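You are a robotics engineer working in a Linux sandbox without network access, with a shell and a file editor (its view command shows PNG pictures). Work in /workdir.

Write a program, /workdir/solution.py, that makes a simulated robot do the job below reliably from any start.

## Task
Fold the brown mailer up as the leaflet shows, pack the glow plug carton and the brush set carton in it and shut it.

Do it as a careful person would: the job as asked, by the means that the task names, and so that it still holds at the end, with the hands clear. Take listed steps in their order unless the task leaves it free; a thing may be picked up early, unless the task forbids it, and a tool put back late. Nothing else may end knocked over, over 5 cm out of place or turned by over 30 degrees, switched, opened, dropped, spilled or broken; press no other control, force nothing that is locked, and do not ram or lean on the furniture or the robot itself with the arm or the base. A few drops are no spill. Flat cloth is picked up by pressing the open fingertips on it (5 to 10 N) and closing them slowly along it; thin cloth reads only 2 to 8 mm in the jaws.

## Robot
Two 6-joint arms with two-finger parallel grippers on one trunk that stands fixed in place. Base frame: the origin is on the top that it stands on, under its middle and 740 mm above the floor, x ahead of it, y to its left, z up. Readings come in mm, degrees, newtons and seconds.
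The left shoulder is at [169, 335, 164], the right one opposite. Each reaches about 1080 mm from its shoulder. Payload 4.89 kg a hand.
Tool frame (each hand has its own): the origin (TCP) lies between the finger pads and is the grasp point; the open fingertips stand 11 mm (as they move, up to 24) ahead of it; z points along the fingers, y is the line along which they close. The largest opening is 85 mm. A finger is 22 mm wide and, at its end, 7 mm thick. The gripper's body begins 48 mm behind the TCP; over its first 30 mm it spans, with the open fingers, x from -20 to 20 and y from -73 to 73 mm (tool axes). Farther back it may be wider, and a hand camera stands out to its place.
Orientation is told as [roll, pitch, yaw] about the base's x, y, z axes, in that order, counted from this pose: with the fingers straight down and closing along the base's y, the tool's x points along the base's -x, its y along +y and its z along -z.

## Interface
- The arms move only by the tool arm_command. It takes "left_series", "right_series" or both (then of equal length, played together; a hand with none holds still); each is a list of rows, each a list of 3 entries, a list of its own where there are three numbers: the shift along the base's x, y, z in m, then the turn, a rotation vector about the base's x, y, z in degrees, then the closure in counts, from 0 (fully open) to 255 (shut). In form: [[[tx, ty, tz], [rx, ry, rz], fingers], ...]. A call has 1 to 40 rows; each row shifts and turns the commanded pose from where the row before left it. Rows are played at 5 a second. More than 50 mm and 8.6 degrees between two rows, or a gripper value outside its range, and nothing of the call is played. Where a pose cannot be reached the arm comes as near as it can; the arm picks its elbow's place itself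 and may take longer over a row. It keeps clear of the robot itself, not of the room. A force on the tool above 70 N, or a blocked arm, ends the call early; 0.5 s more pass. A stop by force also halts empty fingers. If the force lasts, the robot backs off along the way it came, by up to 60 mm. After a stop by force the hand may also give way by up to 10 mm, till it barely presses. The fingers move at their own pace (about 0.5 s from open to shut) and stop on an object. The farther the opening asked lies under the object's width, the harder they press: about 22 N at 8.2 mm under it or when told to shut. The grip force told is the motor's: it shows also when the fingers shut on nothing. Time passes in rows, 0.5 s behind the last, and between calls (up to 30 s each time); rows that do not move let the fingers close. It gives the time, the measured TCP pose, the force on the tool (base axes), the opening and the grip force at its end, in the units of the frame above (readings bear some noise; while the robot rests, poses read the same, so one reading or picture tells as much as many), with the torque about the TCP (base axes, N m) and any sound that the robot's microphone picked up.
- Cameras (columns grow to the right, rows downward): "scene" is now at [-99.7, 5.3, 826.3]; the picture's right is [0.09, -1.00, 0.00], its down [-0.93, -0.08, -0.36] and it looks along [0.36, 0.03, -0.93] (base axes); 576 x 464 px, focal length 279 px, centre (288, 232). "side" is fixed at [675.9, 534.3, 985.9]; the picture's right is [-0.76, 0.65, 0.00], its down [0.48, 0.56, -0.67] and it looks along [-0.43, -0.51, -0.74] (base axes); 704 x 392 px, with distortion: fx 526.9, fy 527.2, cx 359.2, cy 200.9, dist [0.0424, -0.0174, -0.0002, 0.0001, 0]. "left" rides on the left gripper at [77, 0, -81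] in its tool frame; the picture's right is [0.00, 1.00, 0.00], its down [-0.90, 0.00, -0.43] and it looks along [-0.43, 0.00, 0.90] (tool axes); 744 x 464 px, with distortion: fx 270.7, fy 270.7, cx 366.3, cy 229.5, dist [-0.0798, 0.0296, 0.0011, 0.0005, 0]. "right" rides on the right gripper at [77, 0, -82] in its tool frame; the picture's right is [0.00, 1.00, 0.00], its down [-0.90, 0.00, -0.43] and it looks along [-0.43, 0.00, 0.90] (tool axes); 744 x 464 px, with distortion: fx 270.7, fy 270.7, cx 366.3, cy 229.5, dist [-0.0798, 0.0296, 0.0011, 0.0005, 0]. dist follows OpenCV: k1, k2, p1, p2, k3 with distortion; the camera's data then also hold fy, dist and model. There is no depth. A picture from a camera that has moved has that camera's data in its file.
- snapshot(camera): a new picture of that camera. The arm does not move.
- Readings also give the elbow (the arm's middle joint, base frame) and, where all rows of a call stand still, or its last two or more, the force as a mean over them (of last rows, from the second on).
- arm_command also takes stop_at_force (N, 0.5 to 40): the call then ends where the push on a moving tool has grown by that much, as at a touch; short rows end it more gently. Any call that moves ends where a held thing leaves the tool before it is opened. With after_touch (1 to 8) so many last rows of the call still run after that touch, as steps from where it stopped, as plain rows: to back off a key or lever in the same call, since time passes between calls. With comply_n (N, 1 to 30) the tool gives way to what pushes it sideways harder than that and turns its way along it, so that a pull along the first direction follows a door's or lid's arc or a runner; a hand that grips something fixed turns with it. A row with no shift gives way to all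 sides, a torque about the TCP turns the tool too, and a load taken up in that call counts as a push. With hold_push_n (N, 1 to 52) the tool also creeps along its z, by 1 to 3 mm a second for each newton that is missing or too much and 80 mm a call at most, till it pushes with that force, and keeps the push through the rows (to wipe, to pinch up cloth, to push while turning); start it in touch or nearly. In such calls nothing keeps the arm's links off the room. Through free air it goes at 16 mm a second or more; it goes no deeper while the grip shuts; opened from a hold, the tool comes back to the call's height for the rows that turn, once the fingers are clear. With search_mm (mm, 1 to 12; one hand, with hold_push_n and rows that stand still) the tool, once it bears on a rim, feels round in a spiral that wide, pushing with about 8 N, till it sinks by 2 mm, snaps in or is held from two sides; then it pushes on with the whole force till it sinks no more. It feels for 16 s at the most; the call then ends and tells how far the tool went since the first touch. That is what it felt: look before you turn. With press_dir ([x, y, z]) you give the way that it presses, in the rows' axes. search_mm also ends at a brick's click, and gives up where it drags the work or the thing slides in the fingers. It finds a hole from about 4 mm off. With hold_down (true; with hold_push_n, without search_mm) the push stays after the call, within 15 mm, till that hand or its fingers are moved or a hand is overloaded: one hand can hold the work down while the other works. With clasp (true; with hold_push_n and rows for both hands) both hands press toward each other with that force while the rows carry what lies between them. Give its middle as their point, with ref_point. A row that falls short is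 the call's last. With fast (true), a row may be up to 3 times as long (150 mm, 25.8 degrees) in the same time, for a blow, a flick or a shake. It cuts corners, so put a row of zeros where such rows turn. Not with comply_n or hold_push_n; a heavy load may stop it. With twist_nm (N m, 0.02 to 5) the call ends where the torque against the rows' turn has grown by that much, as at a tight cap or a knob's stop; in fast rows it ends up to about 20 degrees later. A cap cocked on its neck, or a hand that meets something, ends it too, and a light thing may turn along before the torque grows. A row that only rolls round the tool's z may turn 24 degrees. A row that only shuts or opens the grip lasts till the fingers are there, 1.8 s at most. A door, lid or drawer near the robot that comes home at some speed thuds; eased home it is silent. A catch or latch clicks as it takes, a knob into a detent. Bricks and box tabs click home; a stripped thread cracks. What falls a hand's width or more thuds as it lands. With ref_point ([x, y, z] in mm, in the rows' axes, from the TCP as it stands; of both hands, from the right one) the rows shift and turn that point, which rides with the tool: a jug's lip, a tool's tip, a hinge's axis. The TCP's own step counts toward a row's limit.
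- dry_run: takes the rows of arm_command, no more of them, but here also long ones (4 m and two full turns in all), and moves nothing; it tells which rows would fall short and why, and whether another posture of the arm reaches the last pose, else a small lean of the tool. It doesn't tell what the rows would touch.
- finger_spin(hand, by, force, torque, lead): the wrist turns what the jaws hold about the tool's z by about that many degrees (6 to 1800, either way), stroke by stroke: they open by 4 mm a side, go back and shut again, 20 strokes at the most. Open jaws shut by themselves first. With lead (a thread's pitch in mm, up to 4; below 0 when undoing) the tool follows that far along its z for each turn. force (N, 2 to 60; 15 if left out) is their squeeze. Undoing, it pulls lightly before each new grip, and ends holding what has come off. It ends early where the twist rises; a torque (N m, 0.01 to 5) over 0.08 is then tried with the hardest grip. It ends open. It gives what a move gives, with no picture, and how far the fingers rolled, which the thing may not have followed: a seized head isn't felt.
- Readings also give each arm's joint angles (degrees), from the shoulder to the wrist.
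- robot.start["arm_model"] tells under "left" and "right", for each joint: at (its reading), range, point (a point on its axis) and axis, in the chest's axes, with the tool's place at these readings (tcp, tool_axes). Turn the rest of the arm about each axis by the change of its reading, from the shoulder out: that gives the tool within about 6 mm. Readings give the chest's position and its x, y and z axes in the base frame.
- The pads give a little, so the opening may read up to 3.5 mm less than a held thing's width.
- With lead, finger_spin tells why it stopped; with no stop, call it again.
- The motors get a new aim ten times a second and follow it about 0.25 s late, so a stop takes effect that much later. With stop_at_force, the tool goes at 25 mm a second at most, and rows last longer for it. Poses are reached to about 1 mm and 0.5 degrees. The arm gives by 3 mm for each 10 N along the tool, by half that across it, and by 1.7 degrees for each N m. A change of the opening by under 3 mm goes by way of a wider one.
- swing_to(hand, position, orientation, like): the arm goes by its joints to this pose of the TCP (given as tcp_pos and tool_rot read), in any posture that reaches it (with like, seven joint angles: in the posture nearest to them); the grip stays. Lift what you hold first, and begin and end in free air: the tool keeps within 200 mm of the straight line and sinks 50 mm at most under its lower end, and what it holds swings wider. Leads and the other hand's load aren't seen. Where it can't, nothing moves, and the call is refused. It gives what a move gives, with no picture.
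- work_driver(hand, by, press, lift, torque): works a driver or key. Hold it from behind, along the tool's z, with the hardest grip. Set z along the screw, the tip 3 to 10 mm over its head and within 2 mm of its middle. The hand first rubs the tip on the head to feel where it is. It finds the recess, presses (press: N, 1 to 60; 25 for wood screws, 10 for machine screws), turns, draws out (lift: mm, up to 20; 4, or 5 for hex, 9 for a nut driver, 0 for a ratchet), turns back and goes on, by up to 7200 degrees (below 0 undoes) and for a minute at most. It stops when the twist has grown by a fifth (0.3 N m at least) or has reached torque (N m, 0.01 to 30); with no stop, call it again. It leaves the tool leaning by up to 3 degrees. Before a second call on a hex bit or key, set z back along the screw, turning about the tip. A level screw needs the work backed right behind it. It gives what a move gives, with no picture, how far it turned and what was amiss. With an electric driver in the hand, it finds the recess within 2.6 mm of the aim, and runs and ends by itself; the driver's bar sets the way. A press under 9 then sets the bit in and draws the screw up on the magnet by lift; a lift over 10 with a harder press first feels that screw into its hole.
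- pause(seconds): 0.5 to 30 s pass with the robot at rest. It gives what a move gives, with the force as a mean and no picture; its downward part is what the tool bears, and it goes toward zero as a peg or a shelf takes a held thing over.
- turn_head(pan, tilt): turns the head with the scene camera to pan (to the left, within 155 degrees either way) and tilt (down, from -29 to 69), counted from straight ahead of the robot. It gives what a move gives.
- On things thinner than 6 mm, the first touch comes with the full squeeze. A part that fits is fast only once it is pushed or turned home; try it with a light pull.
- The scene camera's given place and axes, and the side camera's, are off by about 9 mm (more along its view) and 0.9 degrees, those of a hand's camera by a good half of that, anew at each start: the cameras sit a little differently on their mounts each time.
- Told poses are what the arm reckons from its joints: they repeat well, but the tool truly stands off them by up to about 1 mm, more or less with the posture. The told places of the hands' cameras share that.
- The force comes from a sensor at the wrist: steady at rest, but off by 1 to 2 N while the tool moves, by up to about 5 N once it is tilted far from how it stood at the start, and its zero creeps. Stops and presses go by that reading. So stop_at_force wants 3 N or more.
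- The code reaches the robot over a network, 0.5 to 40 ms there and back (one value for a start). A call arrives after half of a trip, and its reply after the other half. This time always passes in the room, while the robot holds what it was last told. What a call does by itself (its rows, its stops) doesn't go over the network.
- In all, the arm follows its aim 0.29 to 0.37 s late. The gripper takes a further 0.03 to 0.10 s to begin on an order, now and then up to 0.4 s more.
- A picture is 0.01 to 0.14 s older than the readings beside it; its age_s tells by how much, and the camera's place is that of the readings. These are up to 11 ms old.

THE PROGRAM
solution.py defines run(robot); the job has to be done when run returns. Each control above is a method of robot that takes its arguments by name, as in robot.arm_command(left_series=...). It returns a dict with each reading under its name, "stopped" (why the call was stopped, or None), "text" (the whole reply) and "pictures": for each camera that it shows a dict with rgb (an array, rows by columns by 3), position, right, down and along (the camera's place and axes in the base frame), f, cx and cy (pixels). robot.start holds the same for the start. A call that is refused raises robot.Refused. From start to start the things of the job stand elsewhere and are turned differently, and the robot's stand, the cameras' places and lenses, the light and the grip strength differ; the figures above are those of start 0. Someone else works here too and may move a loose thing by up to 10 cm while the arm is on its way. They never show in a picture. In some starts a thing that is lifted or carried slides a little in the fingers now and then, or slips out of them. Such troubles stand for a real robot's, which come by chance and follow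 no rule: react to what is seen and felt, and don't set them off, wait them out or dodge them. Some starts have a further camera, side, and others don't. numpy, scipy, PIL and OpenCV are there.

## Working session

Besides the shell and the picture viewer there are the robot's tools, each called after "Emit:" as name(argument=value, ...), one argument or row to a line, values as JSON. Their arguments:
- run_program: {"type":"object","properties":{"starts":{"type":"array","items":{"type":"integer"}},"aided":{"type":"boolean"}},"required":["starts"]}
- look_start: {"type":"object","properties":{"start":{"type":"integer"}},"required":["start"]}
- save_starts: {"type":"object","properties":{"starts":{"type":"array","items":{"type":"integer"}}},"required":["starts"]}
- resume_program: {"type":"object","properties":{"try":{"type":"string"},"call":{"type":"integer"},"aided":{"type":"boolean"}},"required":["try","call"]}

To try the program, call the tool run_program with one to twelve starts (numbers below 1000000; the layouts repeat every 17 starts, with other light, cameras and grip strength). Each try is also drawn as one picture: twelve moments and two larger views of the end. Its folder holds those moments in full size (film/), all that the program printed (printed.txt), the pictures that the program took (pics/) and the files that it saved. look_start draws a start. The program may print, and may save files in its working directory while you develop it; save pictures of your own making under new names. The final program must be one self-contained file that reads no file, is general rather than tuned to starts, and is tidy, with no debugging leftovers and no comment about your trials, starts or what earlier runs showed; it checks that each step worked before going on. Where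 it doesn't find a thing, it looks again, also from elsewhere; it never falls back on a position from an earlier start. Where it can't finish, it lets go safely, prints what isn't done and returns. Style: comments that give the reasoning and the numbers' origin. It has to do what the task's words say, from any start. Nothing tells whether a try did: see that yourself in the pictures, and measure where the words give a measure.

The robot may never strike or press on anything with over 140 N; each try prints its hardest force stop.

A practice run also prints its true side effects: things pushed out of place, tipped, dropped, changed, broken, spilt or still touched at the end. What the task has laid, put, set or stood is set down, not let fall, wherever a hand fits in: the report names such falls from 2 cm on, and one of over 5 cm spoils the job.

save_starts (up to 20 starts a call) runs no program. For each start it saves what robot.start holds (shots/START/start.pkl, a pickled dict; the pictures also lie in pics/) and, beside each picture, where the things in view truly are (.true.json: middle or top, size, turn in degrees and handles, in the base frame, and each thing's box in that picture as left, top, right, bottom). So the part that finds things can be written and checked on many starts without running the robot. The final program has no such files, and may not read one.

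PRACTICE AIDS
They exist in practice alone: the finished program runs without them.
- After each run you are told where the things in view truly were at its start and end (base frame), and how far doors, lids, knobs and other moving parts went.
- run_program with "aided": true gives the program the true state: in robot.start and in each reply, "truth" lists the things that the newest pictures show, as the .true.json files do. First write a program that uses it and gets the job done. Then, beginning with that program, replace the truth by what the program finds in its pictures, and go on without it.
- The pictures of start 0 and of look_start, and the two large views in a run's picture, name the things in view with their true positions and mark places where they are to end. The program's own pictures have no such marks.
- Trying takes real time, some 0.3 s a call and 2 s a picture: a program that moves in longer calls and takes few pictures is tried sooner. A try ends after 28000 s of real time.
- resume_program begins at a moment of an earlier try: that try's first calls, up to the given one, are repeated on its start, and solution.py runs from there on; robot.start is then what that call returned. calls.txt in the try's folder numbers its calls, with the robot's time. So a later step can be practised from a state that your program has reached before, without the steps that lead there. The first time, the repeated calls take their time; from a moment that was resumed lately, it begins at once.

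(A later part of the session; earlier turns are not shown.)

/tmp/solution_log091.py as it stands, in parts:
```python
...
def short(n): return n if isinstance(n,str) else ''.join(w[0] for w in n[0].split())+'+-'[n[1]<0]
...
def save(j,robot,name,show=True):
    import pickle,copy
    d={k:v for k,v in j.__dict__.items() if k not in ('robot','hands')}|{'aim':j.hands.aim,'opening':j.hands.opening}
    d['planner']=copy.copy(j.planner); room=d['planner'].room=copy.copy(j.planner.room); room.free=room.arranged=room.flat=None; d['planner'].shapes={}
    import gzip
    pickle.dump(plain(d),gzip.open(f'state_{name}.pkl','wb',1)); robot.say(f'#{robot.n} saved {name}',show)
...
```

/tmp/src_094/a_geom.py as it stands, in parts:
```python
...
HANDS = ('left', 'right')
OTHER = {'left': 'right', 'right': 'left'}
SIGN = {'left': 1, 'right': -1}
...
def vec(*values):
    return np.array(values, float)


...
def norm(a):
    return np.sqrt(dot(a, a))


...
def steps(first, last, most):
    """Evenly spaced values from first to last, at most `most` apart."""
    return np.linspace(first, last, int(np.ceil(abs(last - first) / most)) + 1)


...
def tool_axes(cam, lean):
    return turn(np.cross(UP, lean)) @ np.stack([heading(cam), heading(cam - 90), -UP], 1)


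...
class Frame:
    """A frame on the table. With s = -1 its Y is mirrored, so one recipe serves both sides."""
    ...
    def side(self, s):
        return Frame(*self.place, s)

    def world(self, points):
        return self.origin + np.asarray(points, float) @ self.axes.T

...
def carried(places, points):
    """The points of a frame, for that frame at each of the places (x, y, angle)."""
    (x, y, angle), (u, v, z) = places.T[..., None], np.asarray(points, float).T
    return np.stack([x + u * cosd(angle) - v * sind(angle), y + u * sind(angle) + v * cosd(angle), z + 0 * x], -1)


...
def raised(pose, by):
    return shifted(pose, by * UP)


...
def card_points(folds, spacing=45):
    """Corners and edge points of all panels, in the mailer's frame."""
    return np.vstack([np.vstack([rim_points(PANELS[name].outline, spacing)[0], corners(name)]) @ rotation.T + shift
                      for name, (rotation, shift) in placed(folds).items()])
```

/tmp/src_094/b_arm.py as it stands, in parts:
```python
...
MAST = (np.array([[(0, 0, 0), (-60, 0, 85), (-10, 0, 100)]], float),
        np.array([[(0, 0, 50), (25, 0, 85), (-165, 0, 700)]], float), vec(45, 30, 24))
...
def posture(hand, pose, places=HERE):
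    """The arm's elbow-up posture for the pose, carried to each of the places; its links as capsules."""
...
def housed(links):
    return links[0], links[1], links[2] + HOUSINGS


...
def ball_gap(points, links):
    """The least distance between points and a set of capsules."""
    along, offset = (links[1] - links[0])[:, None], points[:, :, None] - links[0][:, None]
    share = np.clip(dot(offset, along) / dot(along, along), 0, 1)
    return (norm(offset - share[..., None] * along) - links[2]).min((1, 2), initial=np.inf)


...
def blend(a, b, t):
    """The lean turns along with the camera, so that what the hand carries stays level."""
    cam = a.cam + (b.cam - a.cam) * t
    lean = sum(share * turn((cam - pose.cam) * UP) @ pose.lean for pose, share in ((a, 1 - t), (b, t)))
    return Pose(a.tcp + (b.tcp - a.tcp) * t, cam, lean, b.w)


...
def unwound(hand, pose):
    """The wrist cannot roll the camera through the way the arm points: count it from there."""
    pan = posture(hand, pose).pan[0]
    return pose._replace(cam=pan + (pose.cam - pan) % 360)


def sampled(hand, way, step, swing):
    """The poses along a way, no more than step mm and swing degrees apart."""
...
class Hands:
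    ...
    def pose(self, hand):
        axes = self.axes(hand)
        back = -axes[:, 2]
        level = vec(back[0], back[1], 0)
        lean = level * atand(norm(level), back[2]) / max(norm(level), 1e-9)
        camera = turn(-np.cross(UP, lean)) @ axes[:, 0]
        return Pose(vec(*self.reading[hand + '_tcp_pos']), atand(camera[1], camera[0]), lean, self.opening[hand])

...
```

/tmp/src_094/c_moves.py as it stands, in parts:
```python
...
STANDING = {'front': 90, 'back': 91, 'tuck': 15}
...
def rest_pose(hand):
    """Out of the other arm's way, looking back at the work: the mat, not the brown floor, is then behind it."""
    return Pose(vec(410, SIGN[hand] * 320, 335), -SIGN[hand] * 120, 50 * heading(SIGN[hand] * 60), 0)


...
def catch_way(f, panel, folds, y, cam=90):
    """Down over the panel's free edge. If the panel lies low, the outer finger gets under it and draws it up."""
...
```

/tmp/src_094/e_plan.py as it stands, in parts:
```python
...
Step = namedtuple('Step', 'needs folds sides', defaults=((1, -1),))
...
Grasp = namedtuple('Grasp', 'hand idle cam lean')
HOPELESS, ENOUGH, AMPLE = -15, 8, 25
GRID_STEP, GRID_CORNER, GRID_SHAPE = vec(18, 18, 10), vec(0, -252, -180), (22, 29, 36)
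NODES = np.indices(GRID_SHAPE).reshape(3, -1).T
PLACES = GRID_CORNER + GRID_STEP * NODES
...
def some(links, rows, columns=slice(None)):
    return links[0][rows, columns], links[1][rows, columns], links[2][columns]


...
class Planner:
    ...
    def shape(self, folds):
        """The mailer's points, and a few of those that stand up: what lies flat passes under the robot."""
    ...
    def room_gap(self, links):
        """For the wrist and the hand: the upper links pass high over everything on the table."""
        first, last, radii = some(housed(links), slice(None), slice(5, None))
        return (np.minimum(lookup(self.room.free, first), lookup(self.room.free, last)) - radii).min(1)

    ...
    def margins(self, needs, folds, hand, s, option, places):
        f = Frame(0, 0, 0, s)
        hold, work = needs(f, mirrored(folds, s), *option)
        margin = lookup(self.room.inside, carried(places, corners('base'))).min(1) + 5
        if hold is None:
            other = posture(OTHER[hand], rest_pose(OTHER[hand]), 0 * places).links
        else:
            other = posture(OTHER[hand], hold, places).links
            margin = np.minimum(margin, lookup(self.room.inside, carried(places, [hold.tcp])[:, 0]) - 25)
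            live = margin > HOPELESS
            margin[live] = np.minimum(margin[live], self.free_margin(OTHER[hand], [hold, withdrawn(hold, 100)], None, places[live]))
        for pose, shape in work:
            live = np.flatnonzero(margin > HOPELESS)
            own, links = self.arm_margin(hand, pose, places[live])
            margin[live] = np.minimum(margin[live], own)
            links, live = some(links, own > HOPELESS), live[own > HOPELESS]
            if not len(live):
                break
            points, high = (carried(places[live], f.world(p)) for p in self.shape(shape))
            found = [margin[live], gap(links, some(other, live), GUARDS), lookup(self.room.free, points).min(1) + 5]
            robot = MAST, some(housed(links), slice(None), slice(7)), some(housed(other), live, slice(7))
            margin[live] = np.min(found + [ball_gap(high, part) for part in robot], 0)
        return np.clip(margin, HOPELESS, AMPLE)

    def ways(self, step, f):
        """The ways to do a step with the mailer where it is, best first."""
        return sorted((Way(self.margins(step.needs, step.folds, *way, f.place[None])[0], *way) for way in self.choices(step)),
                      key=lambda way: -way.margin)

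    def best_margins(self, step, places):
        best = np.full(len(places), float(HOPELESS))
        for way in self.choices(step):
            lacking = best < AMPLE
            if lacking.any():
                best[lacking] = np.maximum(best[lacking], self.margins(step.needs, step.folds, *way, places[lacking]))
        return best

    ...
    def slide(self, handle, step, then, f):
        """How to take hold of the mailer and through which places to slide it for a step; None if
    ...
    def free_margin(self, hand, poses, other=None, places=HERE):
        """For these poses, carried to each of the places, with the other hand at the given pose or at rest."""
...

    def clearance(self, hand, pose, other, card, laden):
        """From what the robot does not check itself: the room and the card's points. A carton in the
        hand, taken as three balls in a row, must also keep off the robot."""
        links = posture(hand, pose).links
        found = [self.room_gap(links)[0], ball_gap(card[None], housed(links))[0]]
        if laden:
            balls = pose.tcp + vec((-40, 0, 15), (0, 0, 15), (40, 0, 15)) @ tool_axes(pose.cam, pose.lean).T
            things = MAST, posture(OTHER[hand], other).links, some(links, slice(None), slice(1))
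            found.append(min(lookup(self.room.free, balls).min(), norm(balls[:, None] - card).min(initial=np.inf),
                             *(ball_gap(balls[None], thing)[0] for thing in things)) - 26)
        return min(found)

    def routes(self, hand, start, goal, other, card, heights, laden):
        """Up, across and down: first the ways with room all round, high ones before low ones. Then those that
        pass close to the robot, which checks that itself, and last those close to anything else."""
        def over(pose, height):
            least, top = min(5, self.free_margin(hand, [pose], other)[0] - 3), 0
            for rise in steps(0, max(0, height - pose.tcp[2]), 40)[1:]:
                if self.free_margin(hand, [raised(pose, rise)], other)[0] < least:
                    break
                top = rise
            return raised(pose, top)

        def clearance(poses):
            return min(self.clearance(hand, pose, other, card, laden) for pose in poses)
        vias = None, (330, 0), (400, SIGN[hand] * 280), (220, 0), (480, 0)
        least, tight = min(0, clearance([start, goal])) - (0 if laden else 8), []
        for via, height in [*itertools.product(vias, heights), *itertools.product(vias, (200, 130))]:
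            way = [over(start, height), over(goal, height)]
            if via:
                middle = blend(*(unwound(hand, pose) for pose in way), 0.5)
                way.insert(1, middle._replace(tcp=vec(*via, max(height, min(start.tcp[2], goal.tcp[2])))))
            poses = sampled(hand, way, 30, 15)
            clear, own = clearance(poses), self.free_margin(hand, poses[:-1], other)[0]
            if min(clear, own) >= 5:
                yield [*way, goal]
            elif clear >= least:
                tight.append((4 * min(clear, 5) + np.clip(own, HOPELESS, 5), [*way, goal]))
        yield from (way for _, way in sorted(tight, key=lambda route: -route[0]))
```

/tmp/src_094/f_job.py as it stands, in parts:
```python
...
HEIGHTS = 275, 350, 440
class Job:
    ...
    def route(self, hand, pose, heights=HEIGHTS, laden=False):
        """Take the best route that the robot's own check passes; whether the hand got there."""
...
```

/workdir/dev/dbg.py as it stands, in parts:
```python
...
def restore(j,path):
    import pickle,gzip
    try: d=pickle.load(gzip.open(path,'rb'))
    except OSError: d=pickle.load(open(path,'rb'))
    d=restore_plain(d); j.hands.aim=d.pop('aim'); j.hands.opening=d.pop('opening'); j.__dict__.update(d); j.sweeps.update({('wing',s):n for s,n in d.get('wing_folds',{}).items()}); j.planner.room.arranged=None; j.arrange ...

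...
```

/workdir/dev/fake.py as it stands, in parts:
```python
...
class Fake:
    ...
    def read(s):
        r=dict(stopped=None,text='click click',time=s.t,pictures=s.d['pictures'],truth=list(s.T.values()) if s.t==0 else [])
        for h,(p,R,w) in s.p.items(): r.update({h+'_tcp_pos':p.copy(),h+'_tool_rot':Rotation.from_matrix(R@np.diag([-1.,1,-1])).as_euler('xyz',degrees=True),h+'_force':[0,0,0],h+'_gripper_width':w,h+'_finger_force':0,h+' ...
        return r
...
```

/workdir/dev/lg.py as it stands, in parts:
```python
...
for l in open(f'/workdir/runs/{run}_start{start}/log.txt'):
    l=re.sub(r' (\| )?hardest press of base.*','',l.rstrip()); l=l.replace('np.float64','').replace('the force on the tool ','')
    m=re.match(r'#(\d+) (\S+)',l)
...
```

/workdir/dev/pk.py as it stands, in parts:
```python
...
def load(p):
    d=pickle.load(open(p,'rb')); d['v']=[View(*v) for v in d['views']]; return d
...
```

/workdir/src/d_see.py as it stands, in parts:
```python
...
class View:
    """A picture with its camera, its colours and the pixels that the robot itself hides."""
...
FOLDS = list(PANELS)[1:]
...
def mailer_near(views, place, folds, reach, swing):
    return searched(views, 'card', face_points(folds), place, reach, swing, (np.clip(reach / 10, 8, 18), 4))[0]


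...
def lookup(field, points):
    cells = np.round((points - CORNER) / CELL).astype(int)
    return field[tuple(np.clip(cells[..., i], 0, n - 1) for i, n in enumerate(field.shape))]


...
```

View /tmp/m307.png

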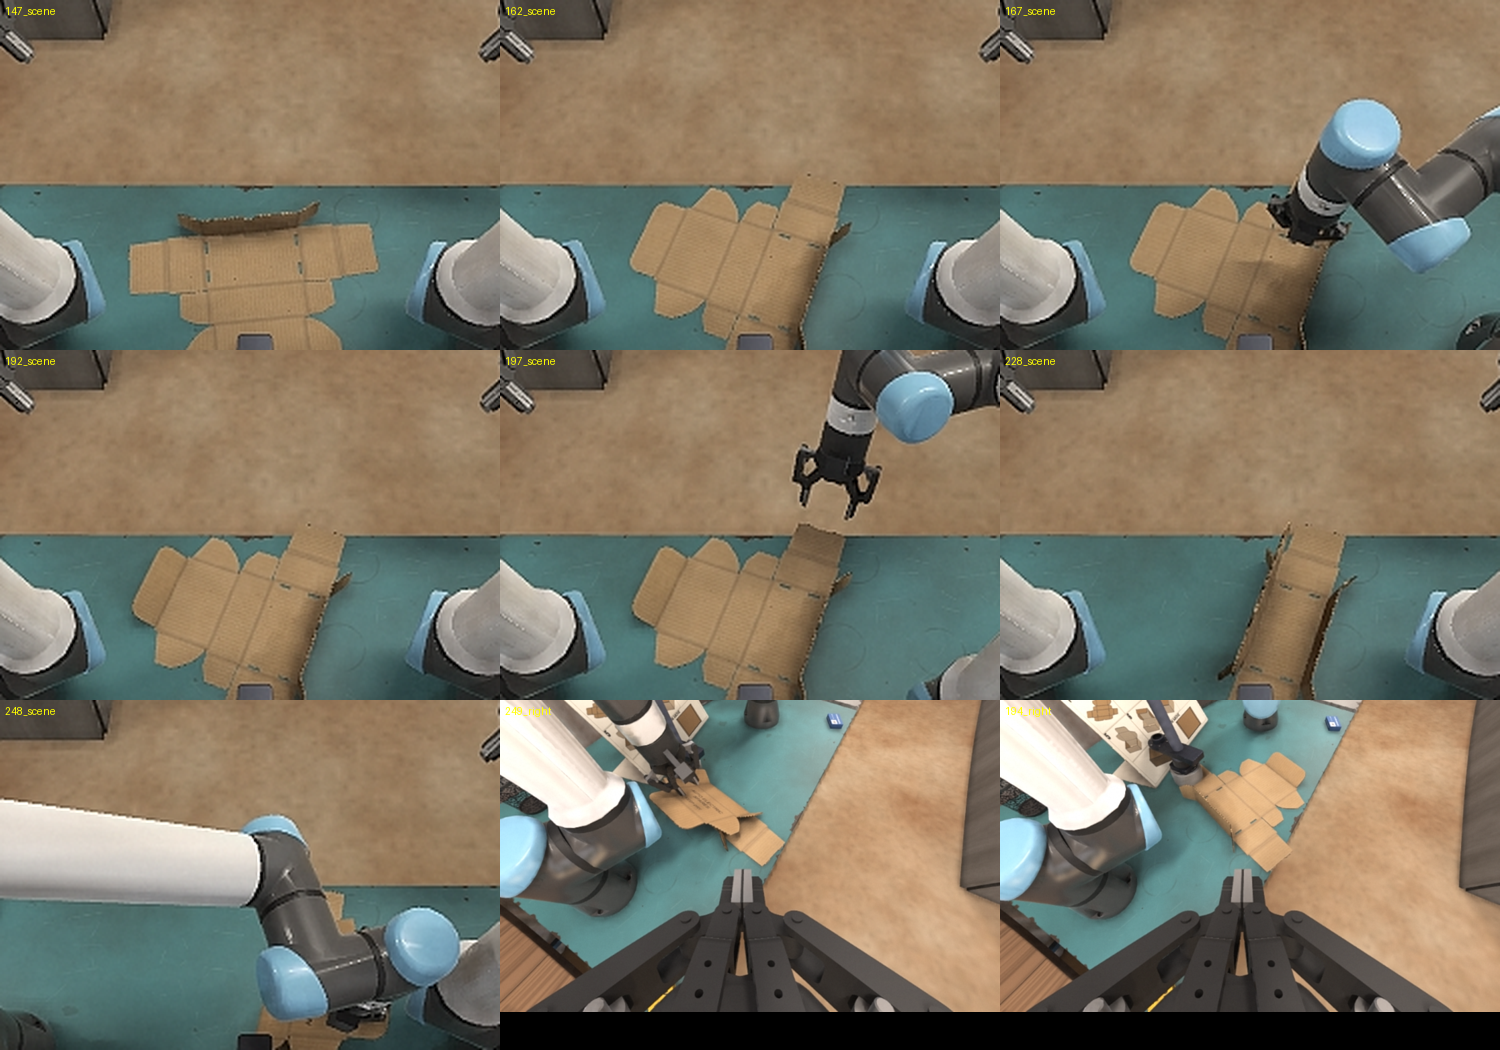

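```bash
cd /workdir; grep -E "^(slide|[a-z_]*needs)" runs/091_start205/log.txt | sed 's/np.float64//g' | cut -c1-170; cat > /tmp/t3.py <<'E'
import sys; sys.path.insert(0,'/workdir/dev'); import dbg; from dbg import *
import glob,re,json,pickle
from PIL import Image
class R: pass
def pic(d,n):
    p=json.load(open(f'{d}/pics/{n}.json')); p['rgb']=np.array(Image.open(f'{d}/pics/{n}.png').convert('RGB')); return p
def job(state):
    j=Job.__new__(Job); j.hands=R(); j.sweeps={}; restore(j,state); return j
def refit(j,d,names):
    links=[posture(h,rest_pose(h)).links for h in HANDS]+[MAST]
    links=[np.concatenate([part[i][0] if i<2 else part[i] for part in links]) for i in range(3)]
    views=[View(n.split('_')[1],pic(d,n),links) for n in names]
    return views
if __name__=='__main__':
    st=sorted(int(p.split('_')[-1][:-4]) for p in glob.glob('/workdir/runs/091_start205/state_*.pkl'))
    j=job('/workdir/runs/091_start205/state_%d.pkl'%min(s for s in st if s>176)); print(j.frame.place,{short(k):v for k,v in j.folds.items() if v})
    views=refit(j,'/workdir/runs/094_start307',['228_scene','229_left','230_right'])
    print('fit',[mailer_near([v],j.frame.place,j.folds,40,10) for v in views])
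    j.folds['back']=93
    for dx in ((0,0,0),(4,-4,1),(-4,4,-1),(-4,-4,0)):
        f=Frame(*(j.frame.place+dx)); step=Step(side_needs,dict(j.folds),(1,-1))
        print('handles',[(round(w.margin),*w[1:]) for w in j.planner.ways(Step(front_handle_needs,step.folds),f)[:6]])
        grip,places=j.planner.slide(front_handle_needs,step,None,f); print(dx,grip,np.round(places).tolist())
        hand=grip.hand; goal=catch_way(f.side(grip.s),'front',j.folds,*grip.option)[0]
        pts=f.world(card_points(j.folds,18)); card=pts[pts[:,2]>12]; other=rest_pose(OTHER[hand])
        print('goal',goal,'clear',j.planner.clearance(hand,goal,other,card,False),'roll',posture(hand,goal).roll)
        for way in list(j.planner.routes(hand,rest_pose(hand),goal,other,card,HEIGHTS,False))[::3]:
            P=sampled(hand,way,30,15); print('  ',[p.tcp.round().tolist() for p in way],'clear %.0f own %.0f'%(min(j.planner.clearance(hand,p,other,card,False) for p in P),j.planner.free_margin(hand,P[:-1],other)[0]))
E
export OMP_NUM_THREADS=1 OPENBLAS_NUM_THREADS=1; time timeout 170 python3 /tmp/t3.py 2>&1 | sed 's/np.float64//g'
```

```text
front_edge_needs Way(margin=(25.0), hand='left', s=1, option=(28, 180)) [ 243.6    6.1 -173.6]
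front_needs Way(margin=(25.0), hand='right', s=1, option=(0, 90)) [ 243.3    5.4 -173.6]
slide Way(margin=(25.0), hand='left', s=1, option=(26,)) [[242.0, 5.0, -174.0], [198.0, -54.0, 70.0]]
tuck_edge_needs Way(margin=(25.0), hand='left', s=-1, option=(42, 0)) [197.4 -53.6  69.8]
back_needs Way(margin=(18.37601676168589), hand='left', s=1, option=(-175, 90)) [196.6 -54.5  69.6]
slide Way(margin=(9.47436535026398), hand='right', s=-1, option=(58,)) [[195.0, -60.0, 72.0], [270.0, 18.0, 40.0]]
side_needs Way(margin=(25.0), hand='right', s=-1, option=()) [270.6  16.7  40.1]
slide Way(margin=(25.0), hand='right', s=1, option=(26,)) [[271.0, 17.0, 40.0], [324.0, -90.0, -10.0]]
side_needs Way(margin=(25.0), hand='left', s=1, option=()) [324.7 -89.   -9.9]
open_needs Way(margin=(25.0), hand='left', s=1, option=(25,)) [325.1 -88.3 -10.1]
shut_needs Way(margin=(25.0), hand='left', s=1, option=()) [328.3 -89.6  -9.8]
[195.  -60.5  71.6] {'front': (79.0), 'back': (93.0), 'tuck': (6.0), 'fe+': (-32.0), 'be+': (-29.0), 'fe-': (-32.0), 'be-': (-32.0)}
fit [array([203. , -64.5,  69.6]), array([199. , -52.5,  71.6]), array([187. , -48.5,  69.6])]
handles [(9, 'right', -1, (58,)), (9, 'right', 1, (-58,)), (6, 'left', 1, (58,)), (6, 'left', -1, (-58,)), (5, 'left', 1, (-58,)), (5, 'left', -1, (58,))]
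(0, 0, 0) Way(margin=(9.47436535026398), hand='right', s=-1, option=(58,)) [[195.0, -60.0, 72.0], [270.0, 18.0, 40.0]]
goal Pose(tcp=array([ 226.3, -150.2,  110.8]), cam=(-18.360624005506807), lean=array([ -3.5, -10.4,   0. ]), w=(38.0)) clear 27.40849724844322 roll [-134.5]
   [[410.0, -320.0, 335.0], [226.0, -150.0, 275.0], [226.0, -150.0, 111.0]] clear 27 own 25
   [[410.0, -320.0, 335.0], [330.0, 0.0, 275.0], [226.0, -150.0, 275.0], [226.0, -150.0, 111.0]] clear 26 own 25
   [[410.0, -320.0, 335.0], [400.0, -280.0, 275.0], [226.0, -150.0, 275.0], [226.0, -150.0, 111.0]] clear 27 own 25
   [[410.0, -320.0, 335.0], [220.0, 0.0, 275.0], [226.0, -150.0, 275.0], [226.0, -150.0, 111.0]] clear 24 own 25
   [[410.0, -320.0, 335.0], [480.0, 0.0, 275.0], [226.0, -150.0, 275.0], [226.0, -150.0, 111.0]] clear 27 own 25
   [[410.0, -320.0, 335.0], [226.0, -150.0, 200.0], [226.0, -150.0, 111.0]] clear 27 own 25
   [[410.0, -320.0, 335.0], [400.0, -280.0, 130.0], [226.0, -150.0, 130.0], [226.0, -150.0, 111.0]] clear 27 own 25
   [[410.0, -320.0, 335.0], [480.0, 0.0, 130.0], [226.0, -150.0, 130.0], [226.0, -150.0, 111.0]] clear -6 own 25
handles [(10, 'right', -1, (58,)), (10, 'right', 1, (-58,)), (5, 'left', -1, (58,)), (5, 'left', 1, (-58,)), (4, 'right', -1, (26,)), (4, 'right', 1, (-26,))]
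(4, -4, 1) Way(margin=(9.94351897054429), hand='right', s=-1, option=(58,)) [[199.0, -64.0, 73.0], [270.0, 18.0, 40.0]]
goal Pose(tcp=array([ 231.9, -153.6,  110.8]), cam=(-17.360624005506807), lean=array([ -3.3, -10.5,   0. ]), w=(38.0)) clear 27.408497248443105 roll [-136.9]
   [[410.0, -320.0, 335.0], [232.0, -154.0, 275.0], [232.0, -154.0, 111.0]] clear 27 own 25
   [[410.0, -320.0, 335.0], [330.0, 0.0, 275.0], [232.0, -154.0, 275.0], [232.0, -154.0, 111.0]] clear 25 own 25
   [[410.0, -320.0, 335.0], [400.0, -280.0, 275.0], [232.0, -154.0, 275.0], [232.0, -154.0, 111.0]] clear 27 own 25
   [[410.0, -320.0, 335.0], [220.0, 0.0, 275.0], [232.0, -154.0, 275.0], [232.0, -154.0, 111.0]] clear 23 own 25
   [[410.0, -320.0, 335.0], [480.0, 0.0, 275.0], [232.0, -154.0, 275.0], [232.0, -154.0, 111.0]] clear 27 own 25
   [[410.0, -320.0, 335.0], [232.0, -154.0, 200.0], [232.0, -154.0, 111.0]] clear 27 own 25
   [[410.0, -320.0, 335.0], [400.0, -280.0, 130.0], [232.0, -154.0, 130.0], [232.0, -154.0, 111.0]] clear 27 own 25
   [[410.0, -320.0, 335.0], [480.0, 0.0, 130.0], [232.0, -154.0, 130.0], [232.0, -154.0, 111.0]] clear -7 own 25
handles [(9, 'right', -1, (58,)), (9, 'right', 1, (-58,)), (7, 'right', 1, (58,)), (7, 'right', -1, (-58,)), (6, 'left', 1, (58,)), (6, 'left', -1, (-58,))]
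(-4, 4, -1) Way(margin=(9.152998554282021), hand='right', s=-1, option=(58,)) [[191.0, -56.0, 71.0], [270.0, 18.0, 40.0]]
goal Pose(tcp=array([ 220.8, -146.7,  110.8]), cam=(-19.360624005506807), lean=array([ -3.6, -10.4,   0. ]), w=(38.0)) clear 27.408497248443176 roll [-132.]
   [[410.0, -320.0, 335.0], [221.0, -147.0, 275.0], [221.0, -147.0, 111.0]] clear 27 own 25
   [[410.0, -320.0, 335.0], [330.0, 0.0, 275.0], [221.0, -147.0, 275.0], [221.0, -147.0, 111.0]] clear 27 own 25
   [[410.0, -320.0, 335.0], [400.0, -280.0, 275.0], [221.0, -147.0, 275.0], [221.0, -147.0, 111.0]] clear 27 own 25
   [[410.0, -320.0, 335.0], [220.0, 0.0, 275.0], [221.0, -147.0, 275.0], [221.0, -147.0, 111.0]] clear 23 own 25
   [[410.0, -320.0, 335.0], [480.0, 0.0, 275.0], [221.0, -147.0, 275.0], [221.0, -147.0, 111.0]] clear 27 own 25
   [[410.0, -320.0, 335.0], [221.0, -147.0, 200.0], [221.0, -147.0, 111.0]] clear 27 own 25
   [[410.0, -320.0, 335.0], [400.0, -280.0, 130.0], [221.0, -147.0, 130.0], [221.0, -147.0, 111.0]] clear 27 own 25
   [[410.0, -320.0, 335.0], [480.0, 0.0, 130.0], [221.0, -147.0, 130.0], [221.0, -147.0, 111.0]] clear -5 own 25
handles [(6, 'right', -1, (58,)), (6, 'right', 1, (-58,)), (5, 'left', 1, (-58,)), (5, 'left', -1, (58,)), (3, 'left', -1, (-58,)), (3, 'left', 1, (58,))]
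(-4, -4, 0) Way(margin=(5.779982792345493), hand='right', s=-1, option=(58,)) [[191.0, -64.0, 72.0], [270.0, 18.0, 40.0]]
goal Pose(tcp=array([ 222.3, -154.2,  110.8]), cam=(-18.360624005506807), lean=array([ -3.5, -10.4,   0. ]), w=(38.0)) clear 27.40849724844322 roll [-134.9]
   [[410.0, -320.0, 335.0], [222.0, -154.0, 275.0], [222.0, -154.0, 111.0]] clear 27 own 25
   [[410.0, -320.0, 335.0], [330.0, 0.0, 275.0], [222.0, -154.0, 275.0], [222.0, -154.0, 111.0]] clear 26 own 25
   [[410.0, -320.0, 335.0], [400.0, -280.0, 275.0], [222.0, -154.0, 275.0], [222.0, -154.0, 111.0]] clear 27 own 25
   [[410.0, -320.0, 335.0], [220.0, 0.0, 275.0], [222.0, -154.0, 275.0], [222.0, -154.0, 111.0]] clear 23 own 25
   [[410.0, -320.0, 335.0], [480.0, 0.0, 275.0], [222.0, -154.0, 275.0], [222.0, -154.0, 111.0]] clear 27 own 25
   [[410.0, -320.0, 335.0], [222.0, -154.0, 200.0], [222.0, -154.0, 111.0]] clear 27 own 25
   [[410.0, -320.0, 335.0], [400.0, -280.0, 130.0], [222.0, -154.0, 130.0], [222.0, -154.0, 111.0]] clear 27 own 25
   [[410.0, -320.0, 335.0], [330.0, 0.0, 200.0], [222.0, -154.0, 200.0], [222.0, -154.0, 111.0]] clear -7 own 25
real	0m18.016s
user	0m14.128s
sys	0m1.839s
```

```bash
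cd /workdir; cat > /tmp/t4.py <<'E'
import sys; sys.path.insert(0,'/tmp'); from t3 import *
st=sorted(int(p.split('_')[-1][:-4]) for p in glob.glob('/workdir/runs/091_start205/state_*.pkl'))
j=job('/workdir/runs/091_start205/state_%d.pkl'%min(s for s in st if s>176))
f=Frame(195,-58,71); hand='left'; other=rest_pose('right')
pts=f.world(card_points(j.folds,18)); card=pts[pts[:,2]>12]
for s,y in ((1,58),(1,-58)):
    goal=catch_way(f.side(s),'front',j.folds,y)[0]
    print('goal',goal,'clear',j.planner.clearance(hand,goal,other,card,False),'roll',posture(hand,goal).roll,posture(hand,rest_pose(hand)).roll,'own',[j.planner.free_margin(hand,[raised(goal,z)],other)[0].round() for z in (0,50,100,160,240)])
    for i,way in enumerate(j.planner.routes(hand,rest_pose(hand),goal,other,card,HEIGHTS,False)):
        P=sampled(hand,way,30,15); print('  ',i,[p.tcp.round().astype(int).tolist() for p in way[:-1]],'clear %.0f own %.0f'%(min(j.planner.clearance(hand,p,other,card,False) for p in P),j.planner.free_margin(hand,P[:-1],other)[0]))
E
export OMP_NUM_THREADS=1 OPENBLAS_NUM_THREADS=1; time timeout 170 python3 /tmp/t4.py 2>&1 | sed 's/np.float64//g'; python3 - <<'E'
from PIL import Image
a=Image.open('/workdir/runs/094_start307/pics/249_right.png').crop((130,0,450,260)).resize((960,780),Image.LANCZOS)
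b=Image.open('/workdir/runs/094_start307/pics/248_scene.png').crop((120,100,460,376)).resize((960,780),Image.LANCZOS)
M=Image.new('RGB',(1920,780)); M.paste(a,(0,0)); M.paste(b,(960,0)); M.resize((1500,610)).save('/tmp/m.png')
E
```

```text
goal Pose(tcp=array([ 115.7, -110.3,  110.8]), cam=(161.0), lean=array([ -3.6, -10.4,   0. ]), w=(38.0)) clear 27.408497248443453 roll [54.] [24.] own [(12.0), (10.0), (9.0), (7.0), (-8.0)]
   0 [[410, 320, 335], [116, -110, 275]] clear 27 own 6
   1 [[410, 320, 350], [116, -110, 270]] clear 27 own 7
   2 [[410, 320, 440], [116, -110, 257]] clear 27 own 7
   3 [[410, 320, 335], [330, 0, 275], [116, -110, 275]] clear 24 own 6
   4 [[410, 320, 350], [330, 0, 350], [116, -110, 270]] clear 27 own 7
   5 [[410, 320, 440], [330, 0, 440], [116, -110, 257]] clear 27 own 7
   6 [[410, 320, 335], [400, 280, 275], [116, -110, 275]] clear 21 own 6
   7 [[410, 320, 350], [400, 280, 350], [116, -110, 270]] clear 27 own 7
   8 [[410, 320, 440], [400, 280, 440], [116, -110, 257]] clear 27 own 7
   9 [[410, 320, 335], [220, 0, 275], [116, -110, 275]] clear 24 own 6
   10 [[410, 320, 350], [220, 0, 350], [116, -110, 270]] clear 27 own 7
   11 [[410, 320, 440], [220, 0, 440], [116, -110, 257]] clear 27 own 7
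   12 [[410, 320, 335], [480, 0, 275], [116, -110, 275]] clear 27 own 6
   13 [[410, 320, 350], [480, 0, 350], [116, -110, 270]] clear 27 own 7
   14 [[410, 320, 440], [480, 0, 440], [116, -110, 257]] clear 27 own 7
   15 [[410, 320, 335], [116, -110, 200]] clear -5 own 9
   16 [[410, 320, 335], [220, 0, 200], [116, -110, 200]] clear -6 own 9
   17 [[410, 320, 335], [330, 0, 200], [116, -110, 200]] clear -7 own 9
   18 [[410, 320, 335], [400, 280, 200], [116, -110, 200]] clear -8 own 9
goal Pose(tcp=array([ 225.3, -148. ,  110.8]), cam=(161.0), lean=array([ -3.6, -10.4,   0. ]), w=(38.0)) clear 27.40849724844343 roll [45.4] [24.] own [(11.0), (21.0), (25.0), (25.0), (19.0)]
   0 [[410, 320, 335], [225, -148, 275]] clear 27 own 14
   1 [[410, 320, 350], [225, -148, 350]] clear 27 own 15
   2 [[410, 320, 440], [225, -148, 440]] clear 27 own 15
   3 [[410, 320, 335], [330, 0, 275], [225, -148, 275]] clear 27 own 14
   4 [[410, 320, 350], [330, 0, 350], [225, -148, 350]] clear 27 own 15
   5 [[410, 320, 440], [330, 0, 440], [225, -148, 440]] clear 27 own 15
   6 [[410, 320, 335], [400, 280, 275], [225, -148, 275]] clear 24 own 14
   7 [[410, 320, 350], [400, 280, 350], [225, -148, 350]] clear 27 own 15
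   8 [[410, 320, 440], [400, 280, 440], [225, -148, 440]] clear 27 own 15
   9 [[410, 320, 335], [220, 0, 275], [225, -148, 275]] clear 24 own 14
   10 [[410, 320, 350], [220, 0, 350], [225, -148, 350]] clear 27 own 15
   11 [[410, 320, 440], [220, 0, 440], [225, -148, 440]] clear 27 own 15
   12 [[410, 320, 335], [480, 0, 275], [225, -148, 275]] clear 27 own 14
   13 [[410, 320, 350], [480, 0, 350], [225, -148, 350]] clear 27 own 15
   14 [[410, 320, 440], [480, 0, 440], [225, -148, 440]] clear 27 own 15
   15 [[410, 320, 335], [480, 0, 200], [225, -148, 200]] clear 27 own 15
   16 [[410, 320, 335], [480, 0, 130], [225, -148, 130]] clear -3 own 13
   17 [[410, 320, 335], [225, -148, 200]] clear -6 own 15
real	0m4.804s
user	0m3.372s
sys	0m0.296s
```

View /tmp/m.png

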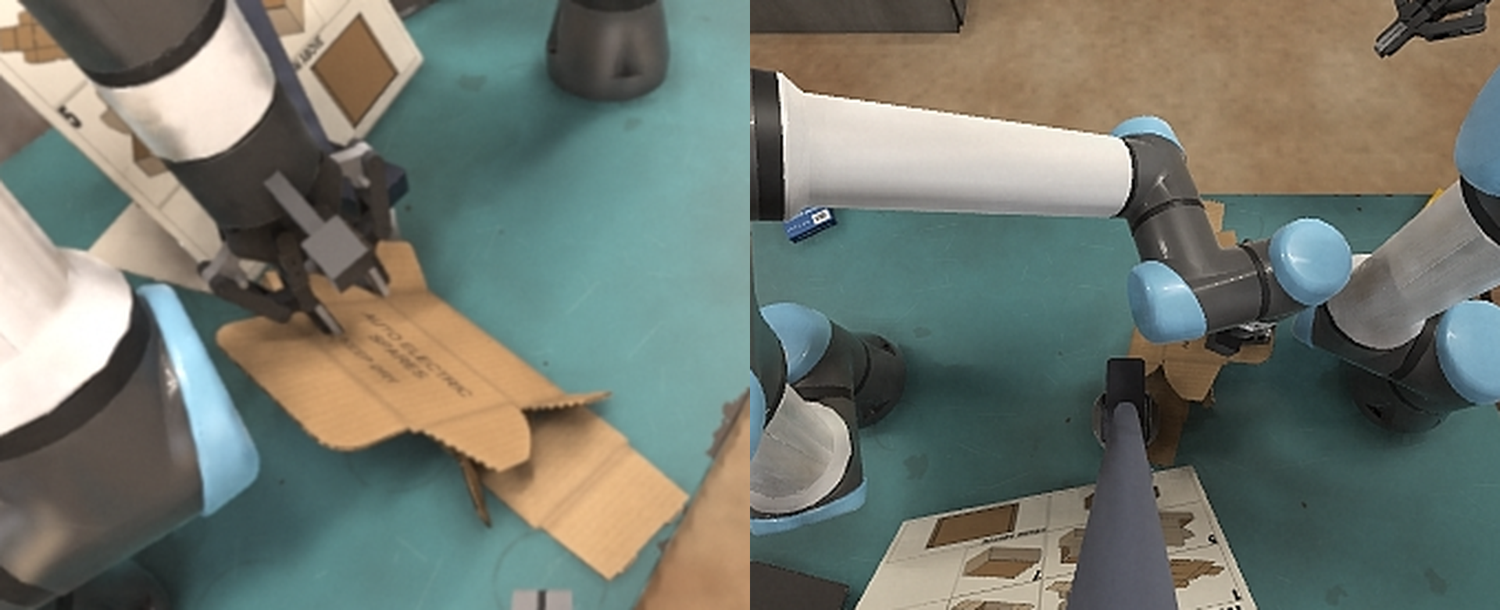

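```bash
cd /workdir; cat > /tmp/e7.py <<'E'
import sys; sys.path.insert(0,'/tmp'); from ed import sub
s=open('/workdir/src/e_plan.py').read()
old=s[s.index('    def clearance(self, hand, pose, other, card, laden):'):]
new='''    def clearance(self, hand, pose, other, card, laden):
        """From what the robot does not check itself, the room and the card's points: of the arm, and of the
        hand alone from the card. A carton in the hand, taken as three balls in a row, must also keep off the robot."""
        links = posture(hand, pose).links
        found = [self.room_gap(links)[0], ball_gap(card[None], housed(links))[0]]
        if laden:
            balls = pose.tcp + vec((-40, 0, 15), (0, 0, 15), (40, 0, 15)) @ tool_axes(pose.cam, pose.lean).T
            things = MAST, posture(OTHER[hand], other).links, some(links, slice(None), slice(1))
            found.append(min(lookup(self.room.free, balls).min(), norm(balls[:, None] - card).min(initial=np.inf),
                             *(ball_gap(balls[None], thing)[0] for thing in things)) - 26)
        return min(found), ball_gap(card[None], some(links, slice(None), slice(7, None)))[0]

    def routes(self, hand, start, goal, other, card, heights, laden):
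        """Up, across and down: first the ways with room all round, high ones before low ones. Then those that
        pass close to the robot, which checks that itself, and last those close to anything else."""
        def over(pose, height):
            least, top = min(5, self.free_margin(hand, [pose], other)[0] - 3), 0
            for rise in steps(0, max(0, height - pose.tcp[2]), 40)[1:]:
                if self.free_margin(hand, [raised(pose, rise)], other)[0] < least:
                    break
                top = rise
            return raised(pose, top)

        def clearances(poses):
            return np.min([self.clearance(hand, pose, other, card, laden) for pose in poses], 0)
        vias = None, (330, 0), (400, SIGN[hand] * 280), (220, 0), (480, 0)
        plans = [(via, height, height) for via, height in itertools.product(vias, heights)]
        # Near the mast there is no room straight above the work, but there is farther ahead.
        low = min(start, goal, key=lambda pose: pose.tcp[2])
        plans += [(low.tcp[:2] + (ahead, 0), 290, height) for height in (200, 130) for ahead in (70, 130)]
        plans += [(via, height, height) for via, height in itertools.product(vias, (200, 130))]
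        # The housings are modelled some 8 mm too large. The fingers get no such leeway: they would hook the card.
        least, tight = np.minimum(clearances([start, goal]), (0, 8)) - (0 if laden else 8, 2), []
        for via, top, height in plans:
            way = [over(start, height), over(goal, height)]
            if via is not None:
                middle = blend(*(unwound(hand, pose) for pose in way), 0.5)
                way.insert(1, middle._replace(tcp=vec(*via, max(top, low.tcp[2]))))
            poses = sampled(hand, way, 20, 15)
            (clear, hand_clear), own = clearances(poses), self.free_margin(hand, poses[:-1], other)[0]
            if min(clear, own) >= 5:
                yield [*way, goal]
            elif clear >= least[0] and hand_clear >= least[1]:
                tight.append((4 * min(clear, 5) + np.clip(own, HOPELESS, 5), [*way, goal]))
        yield from (way for _, way in sorted(tight, key=lambda route: -route[0]))
'''
sub('e_plan',old,new)
sub('e_plan','''            margin[live] = np.min(found + [ball_gap(high, part) for part in robot], 0)
''','''            margin[live] = np.min(found + [ball_gap(high, part) for part in robot], 0)
        if needs is back_needs:
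            # The lid stands from then on, and the arms' shoulders must miss it when they go to rest.
            high = carried(places, self.shape({**folds, **STANDING})[1])
            for arm in HANDS:
                margin = np.minimum(margin, ball_gap(high, posture(arm, rest_pose(arm)).links) + REST_SLACK)
''')
sub('e_plan',"HOPELESS, ENOUGH, AMPLE = -15, 8, 25\n","HOPELESS, ENOUGH, AMPLE = -15, 8, 25\nREST_SLACK = 10\n")
E
python3 /tmp/e7.py; grep -E "^(slide|push|[a-z_]*needs)|look" runs/091_start207/log.txt | sed 's/np.float64//g' | cut -c1-170 | head -24
cat > /tmp/t5.py <<'E'
import sys; sys.path.insert(0,'/tmp'); from t3 import *
j=job('/workdir/runs/091_start207/state_214.pkl'); P=j.planner
for place,back in (((180,-147,-163),91),((180,-144,-170),91),((126,128,40),91),((163,111,30),91)):
    f=Frame(*place); folds={**j.folds,'back':back}
    high=f.world(P.shape(folds)[1])
    print(place,'rest',[ball_gap(high[None],posture(h,rest_pose(h)).links)[0].round() for h in HANDS],'mast',ball_gap(high[None],MAST).round(),'handles',[(round(w.margin),*w[1:]) for w in P.ways(Step(front_handle_needs,folds),f)[:4]])
folds={**dict.fromkeys(FOLDS,0),'front':88,'tuck':38,('front ear',1):-32,('front ear',-1):-32}
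t=time.time(); m=P.best_margins(Step(back_needs,folds),PLACES); print(time.time()-t)
for i in np.argsort(-m)[:40]: print(PLACES[i].astype(int).tolist(),round(m[i]),end='; ')
E
export OMP_NUM_THREADS=1 OPENBLAS_NUM_THREADS=1; sed -i 's/min(j.planner.clearance(hand,p,other,card,False) for p in P)/min(j.planner.clearance(hand,p,other,card,False)[0] for p in P)/' /tmp/t4.py; (timeout 100 python3 /tmp/t4.py > /tmp/o4.txt 2>&1 & timeout 100 python3 /tmp/t5.py > /tmp/o5.txt 2>&1; wait); sed 's/np.float64//g' /tmp/o4.txt | grep -v "^   [0-9] "; sed 's/np.float64//g' /tmp/o5.txt
```

```text
#20 look  at[  34. -177.   -7.] err[0. 0.] 0.0
#42 look  at[  34. -177.   -7.] err[0. 0.] 0.0
tuck_edge_needs Way(margin=(9.571067810058594), hand='left', s=-1, option=(-42, 0)) [  34.1 -176.8   -7.5]
#70 look tuck=39 at[  34. -178.   -7.] err[0. 0.] 0.0
slide Way(margin=(9.571067810058594), hand='left', s=1, option=(40,)) [[34.0, -178.0, -7.0], [18.0, 180.0, -10.0], [36.0, 198.0, -10.0], [54.0, 198.0, -10.0]]
#83 look tuck=39 at[ 44. 198.  -9.] err[0. 0.] 0.0
front_edge_needs Way(margin=(16.50647507993324), hand='left', s=-1, option=(58, 180)) [ 44.5 197.7  -9.3]
#111 look front=39 tuck=39 at[ 44. 197.  -9.] err[0. 0.] 0.0
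slide Way(margin=(21.64766538299702), hand='left', s=1, option=(-26,)) [[44.0, 197.0, -9.0], [144.0, 252.0, 40.0], [144.0, 252.0, 50.0], [126.0, 252.0, 100.0], [126.0, 25
#124 look front=40 tuck=32 at[184. 168. 170.] err[0. 0.] 0.0
front_needs Way(margin=(16.42467068020369), hand='left', s=-1, option=(180, 90)) [183.5 167.6 170. ]
#149 look front=92 tuck=32 fe+=-36 fe-=-36 at[183. 167. 170.] err[0. 0.] 0.0
slide Way(margin=(25.0), hand='right', s=1, option=(26,)) [[183.0, 167.0, 170.0], [36.0, 216.0, 120.0], [18.0, 252.0, 90.0], [18.0, 252.0, 70.0], [36.0, 234.0, 60.0], [72
#162 look front=93 tuck=31 fe+=-35 fe-=-35 at[126. 128.  40.] err[0. 0.] 0.0
back_needs Way(margin=(14.535002692939969), hand='left', s=1, option=(-205, 90)) [126.  127.9  39.9]
#214 look front=80 back=93 tuck=8 fe+=-36 be+=-33 fe-=-35 be-=-32 at[128. 125.  40.] err[0. 0.] 0.0
side_needs Way(margin=(11.960903011864588), hand='right', s=-1, option=()) [128.3 125.4  39.5]
#270 look front=88 back=90 tuck=7 fe+=-35 be+=-33 fe-=80 be-=90 w-=87 o-=89 t-=90 i-=90 at[130. 124.  40.] err[0. 0.] 0.0
slide Way(margin=(24.24653493870821), hand='left', s=1, option=(58,)) [[130.0, 124.0, 40.0], [198.0, 54.0, 30.0], [324.0, -162.0, 30.0]]
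#283 look front=89 back=91 tuck=9 fe+=-35 be+=-32 fe-=74 be-=90 w-=84 o-=89 t-=90 i-=90 at[ 322. -162.   29.] err[0. 0.] 0.0
side_needs Way(margin=(9.81061387435689), hand='left', s=1, option=()) [ 322.  -161.8   29.3]
#329 look front=90 back=93 tuck=12 fe+=82 be+=84 w+=90 o+=91 t+=93 i+=93 fe-=72 be-=90 w-=84 o-=89 t-=90 i-=90 at[ 323. -162.   29.] err[0. 0.] 0.0
open_needs Way(margin=(16.642135620117188), hand='left', s=1, option=(25,)) [ 322.7 -161.9   28.8]
#354 look front=91 back=88 lid=-26 tuck=64 fe+=82 be+=80 w+=88 o+=89 t+=93 i+=93 fe-=72 be-=90 w-=7 o-=89 t-=90 i-=90 at[ 323. -163.   29.] err[0. 0.] 0.0
goal Pose(tcp=array([ 115.7, -110.3,  110.8]), cam=(161.0), lean=array([ -3.6, -10.4,   0. ]), w=(38.0)) clear ((27.408497248443453), (27.408497248443453)) roll [54.] [24.] own [(12.0), (10.0), (9.0), (7.0), (-8.0)]
   10 [[410, 320, 350], [220, 0, 350], [116, -110, 270]] clear 27 own 7
   11 [[410, 320, 440], [220, 0, 440], [116, -110, 257]] clear 27 own 7
   12 [[410, 320, 335], [480, 0, 275], [116, -110, 275]] clear 27 own 6
   13 [[410, 320, 350], [480, 0, 350], [116, -110, 270]] clear 27 own 7
   14 [[410, 320, 440], [480, 0, 440], [116, -110, 257]] clear 27 own 7
   15 [[410, 320, 335], [186, -110, 290], [116, -110, 200]] clear 27 own 9
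   16 [[410, 320, 335], [246, -110, 290], [116, -110, 200]] clear 27 own 9
   17 [[410, 320, 335], [186, -110, 290], [116, -110, 130]] clear 27 own 12
   18 [[410, 320, 335], [246, -110, 290], [116, -110, 130]] clear 27 own 12
goal Pose(tcp=array([ 225.3, -148. ,  110.8]), cam=(161.0), lean=array([ -3.6, -10.4,   0. ]), w=(38.0)) clear ((27.40849724844343), (27.40849724844343)) roll [45.4] [24.] own [(11.0), (21.0), (25.0), (25.0), (19.0)]
   10 [[410, 320, 350], [220, 0, 350], [225, -148, 350]] clear 27 own 15
   11 [[410, 320, 440], [220, 0, 440], [225, -148, 440]] clear 27 own 15
   12 [[410, 320, 335], [480, 0, 275], [225, -148, 275]] clear 27 own 14
   13 [[410, 320, 350], [480, 0, 350], [225, -148, 350]] clear 27 own 15
   14 [[410, 320, 440], [480, 0, 440], [225, -148, 440]] clear 27 own 15
   15 [[410, 320, 335], [295, -148, 290], [225, -148, 200]] clear 27 own 15
   16 [[410, 320, 335], [355, -148, 290], [225, -148, 200]] clear 27 own 15
   17 [[410, 320, 335], [295, -148, 290], [225, -148, 130]] clear 27 own 13
   18 [[410, 320, 335], [355, -148, 290], [225, -148, 130]] clear 27 own 13
   19 [[410, 320, 335], [480, 0, 200], [225, -148, 200]] clear 27 own 15
(180, -147, -163) rest [(260.0), (-11.0)] mast [35.] handles [(2, 'right', 1, (26,)), (2, 'right', -1, (26,)), (2, 'right', 1, (-26,)), (2, 'right', -1, (-26,))]
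(180, -144, -170) rest [(246.0), (-27.0)] mast [38.] handles [(2, 'right', 1, (26,)), (2, 'right', -1, (26,)), (2, 'right', 1, (-26,)), (2, 'right', -1, (-26,))]
(126, 128, 40) rest [(-9.0), (235.0)] mast [66.] handles [(6, 'left', 1, (58,)), (6, 'left', -1, (-58,)), (-3, 'left', 1, (26,)), (-3, 'left', -1, (-26,))]
(163, 111, 30) rest [(-21.0), (221.0)] mast [80.] handles [(25, 'left', 1, (58,)), (10, 'left', 1, (26,)), (-7, 'left', -1, (-58,)), (-7, 'left', 1, (-58,))]
32.08309578895569
[216, 144, 170] 14; [144, 108, -50] 12; [162, -90, 60] 10; [162, 90, -60] 10; [162, 108, -60] 10; [180, 198, -80] 9; [180, -198, 80] 9; [270, -90, -170] 9; [162, -72, 60] 9; [270, -72, -160] 8; [198, 90, 160] 8; [198, -90, -160] 8; [216, 162, 170] 8; [198, 180, -80] 8; [162, 90, -50] 8; [234, 180, -180] 8; [234, 162, -180] 8; [270, -72, -170] 8; [180, 108, -60] 8; [180, -90, 60] 8; [252, 198, -170] 8; [270, -108, -180] 8; [180, -180, 80] 7; [180, 180, -80] 7; [144, -90, 50] 7; [144, 90, -50] 7; [162, 72, -60] 6; [252, -72, -160] 6; [126, 108, 30] 6; [234, 144, 170] 6; [126, 90, 30] 5; [126, -90, -30] 5; [162, -72, 50] 5; [162, 72, -50] 5; [162, -54, 60] 5; [162, -90, -30] 5; [144, -90, -30] 4; [198, 198, -80] 4; [180, 126, 160] 4; [180, 162, 40] 4; 
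```

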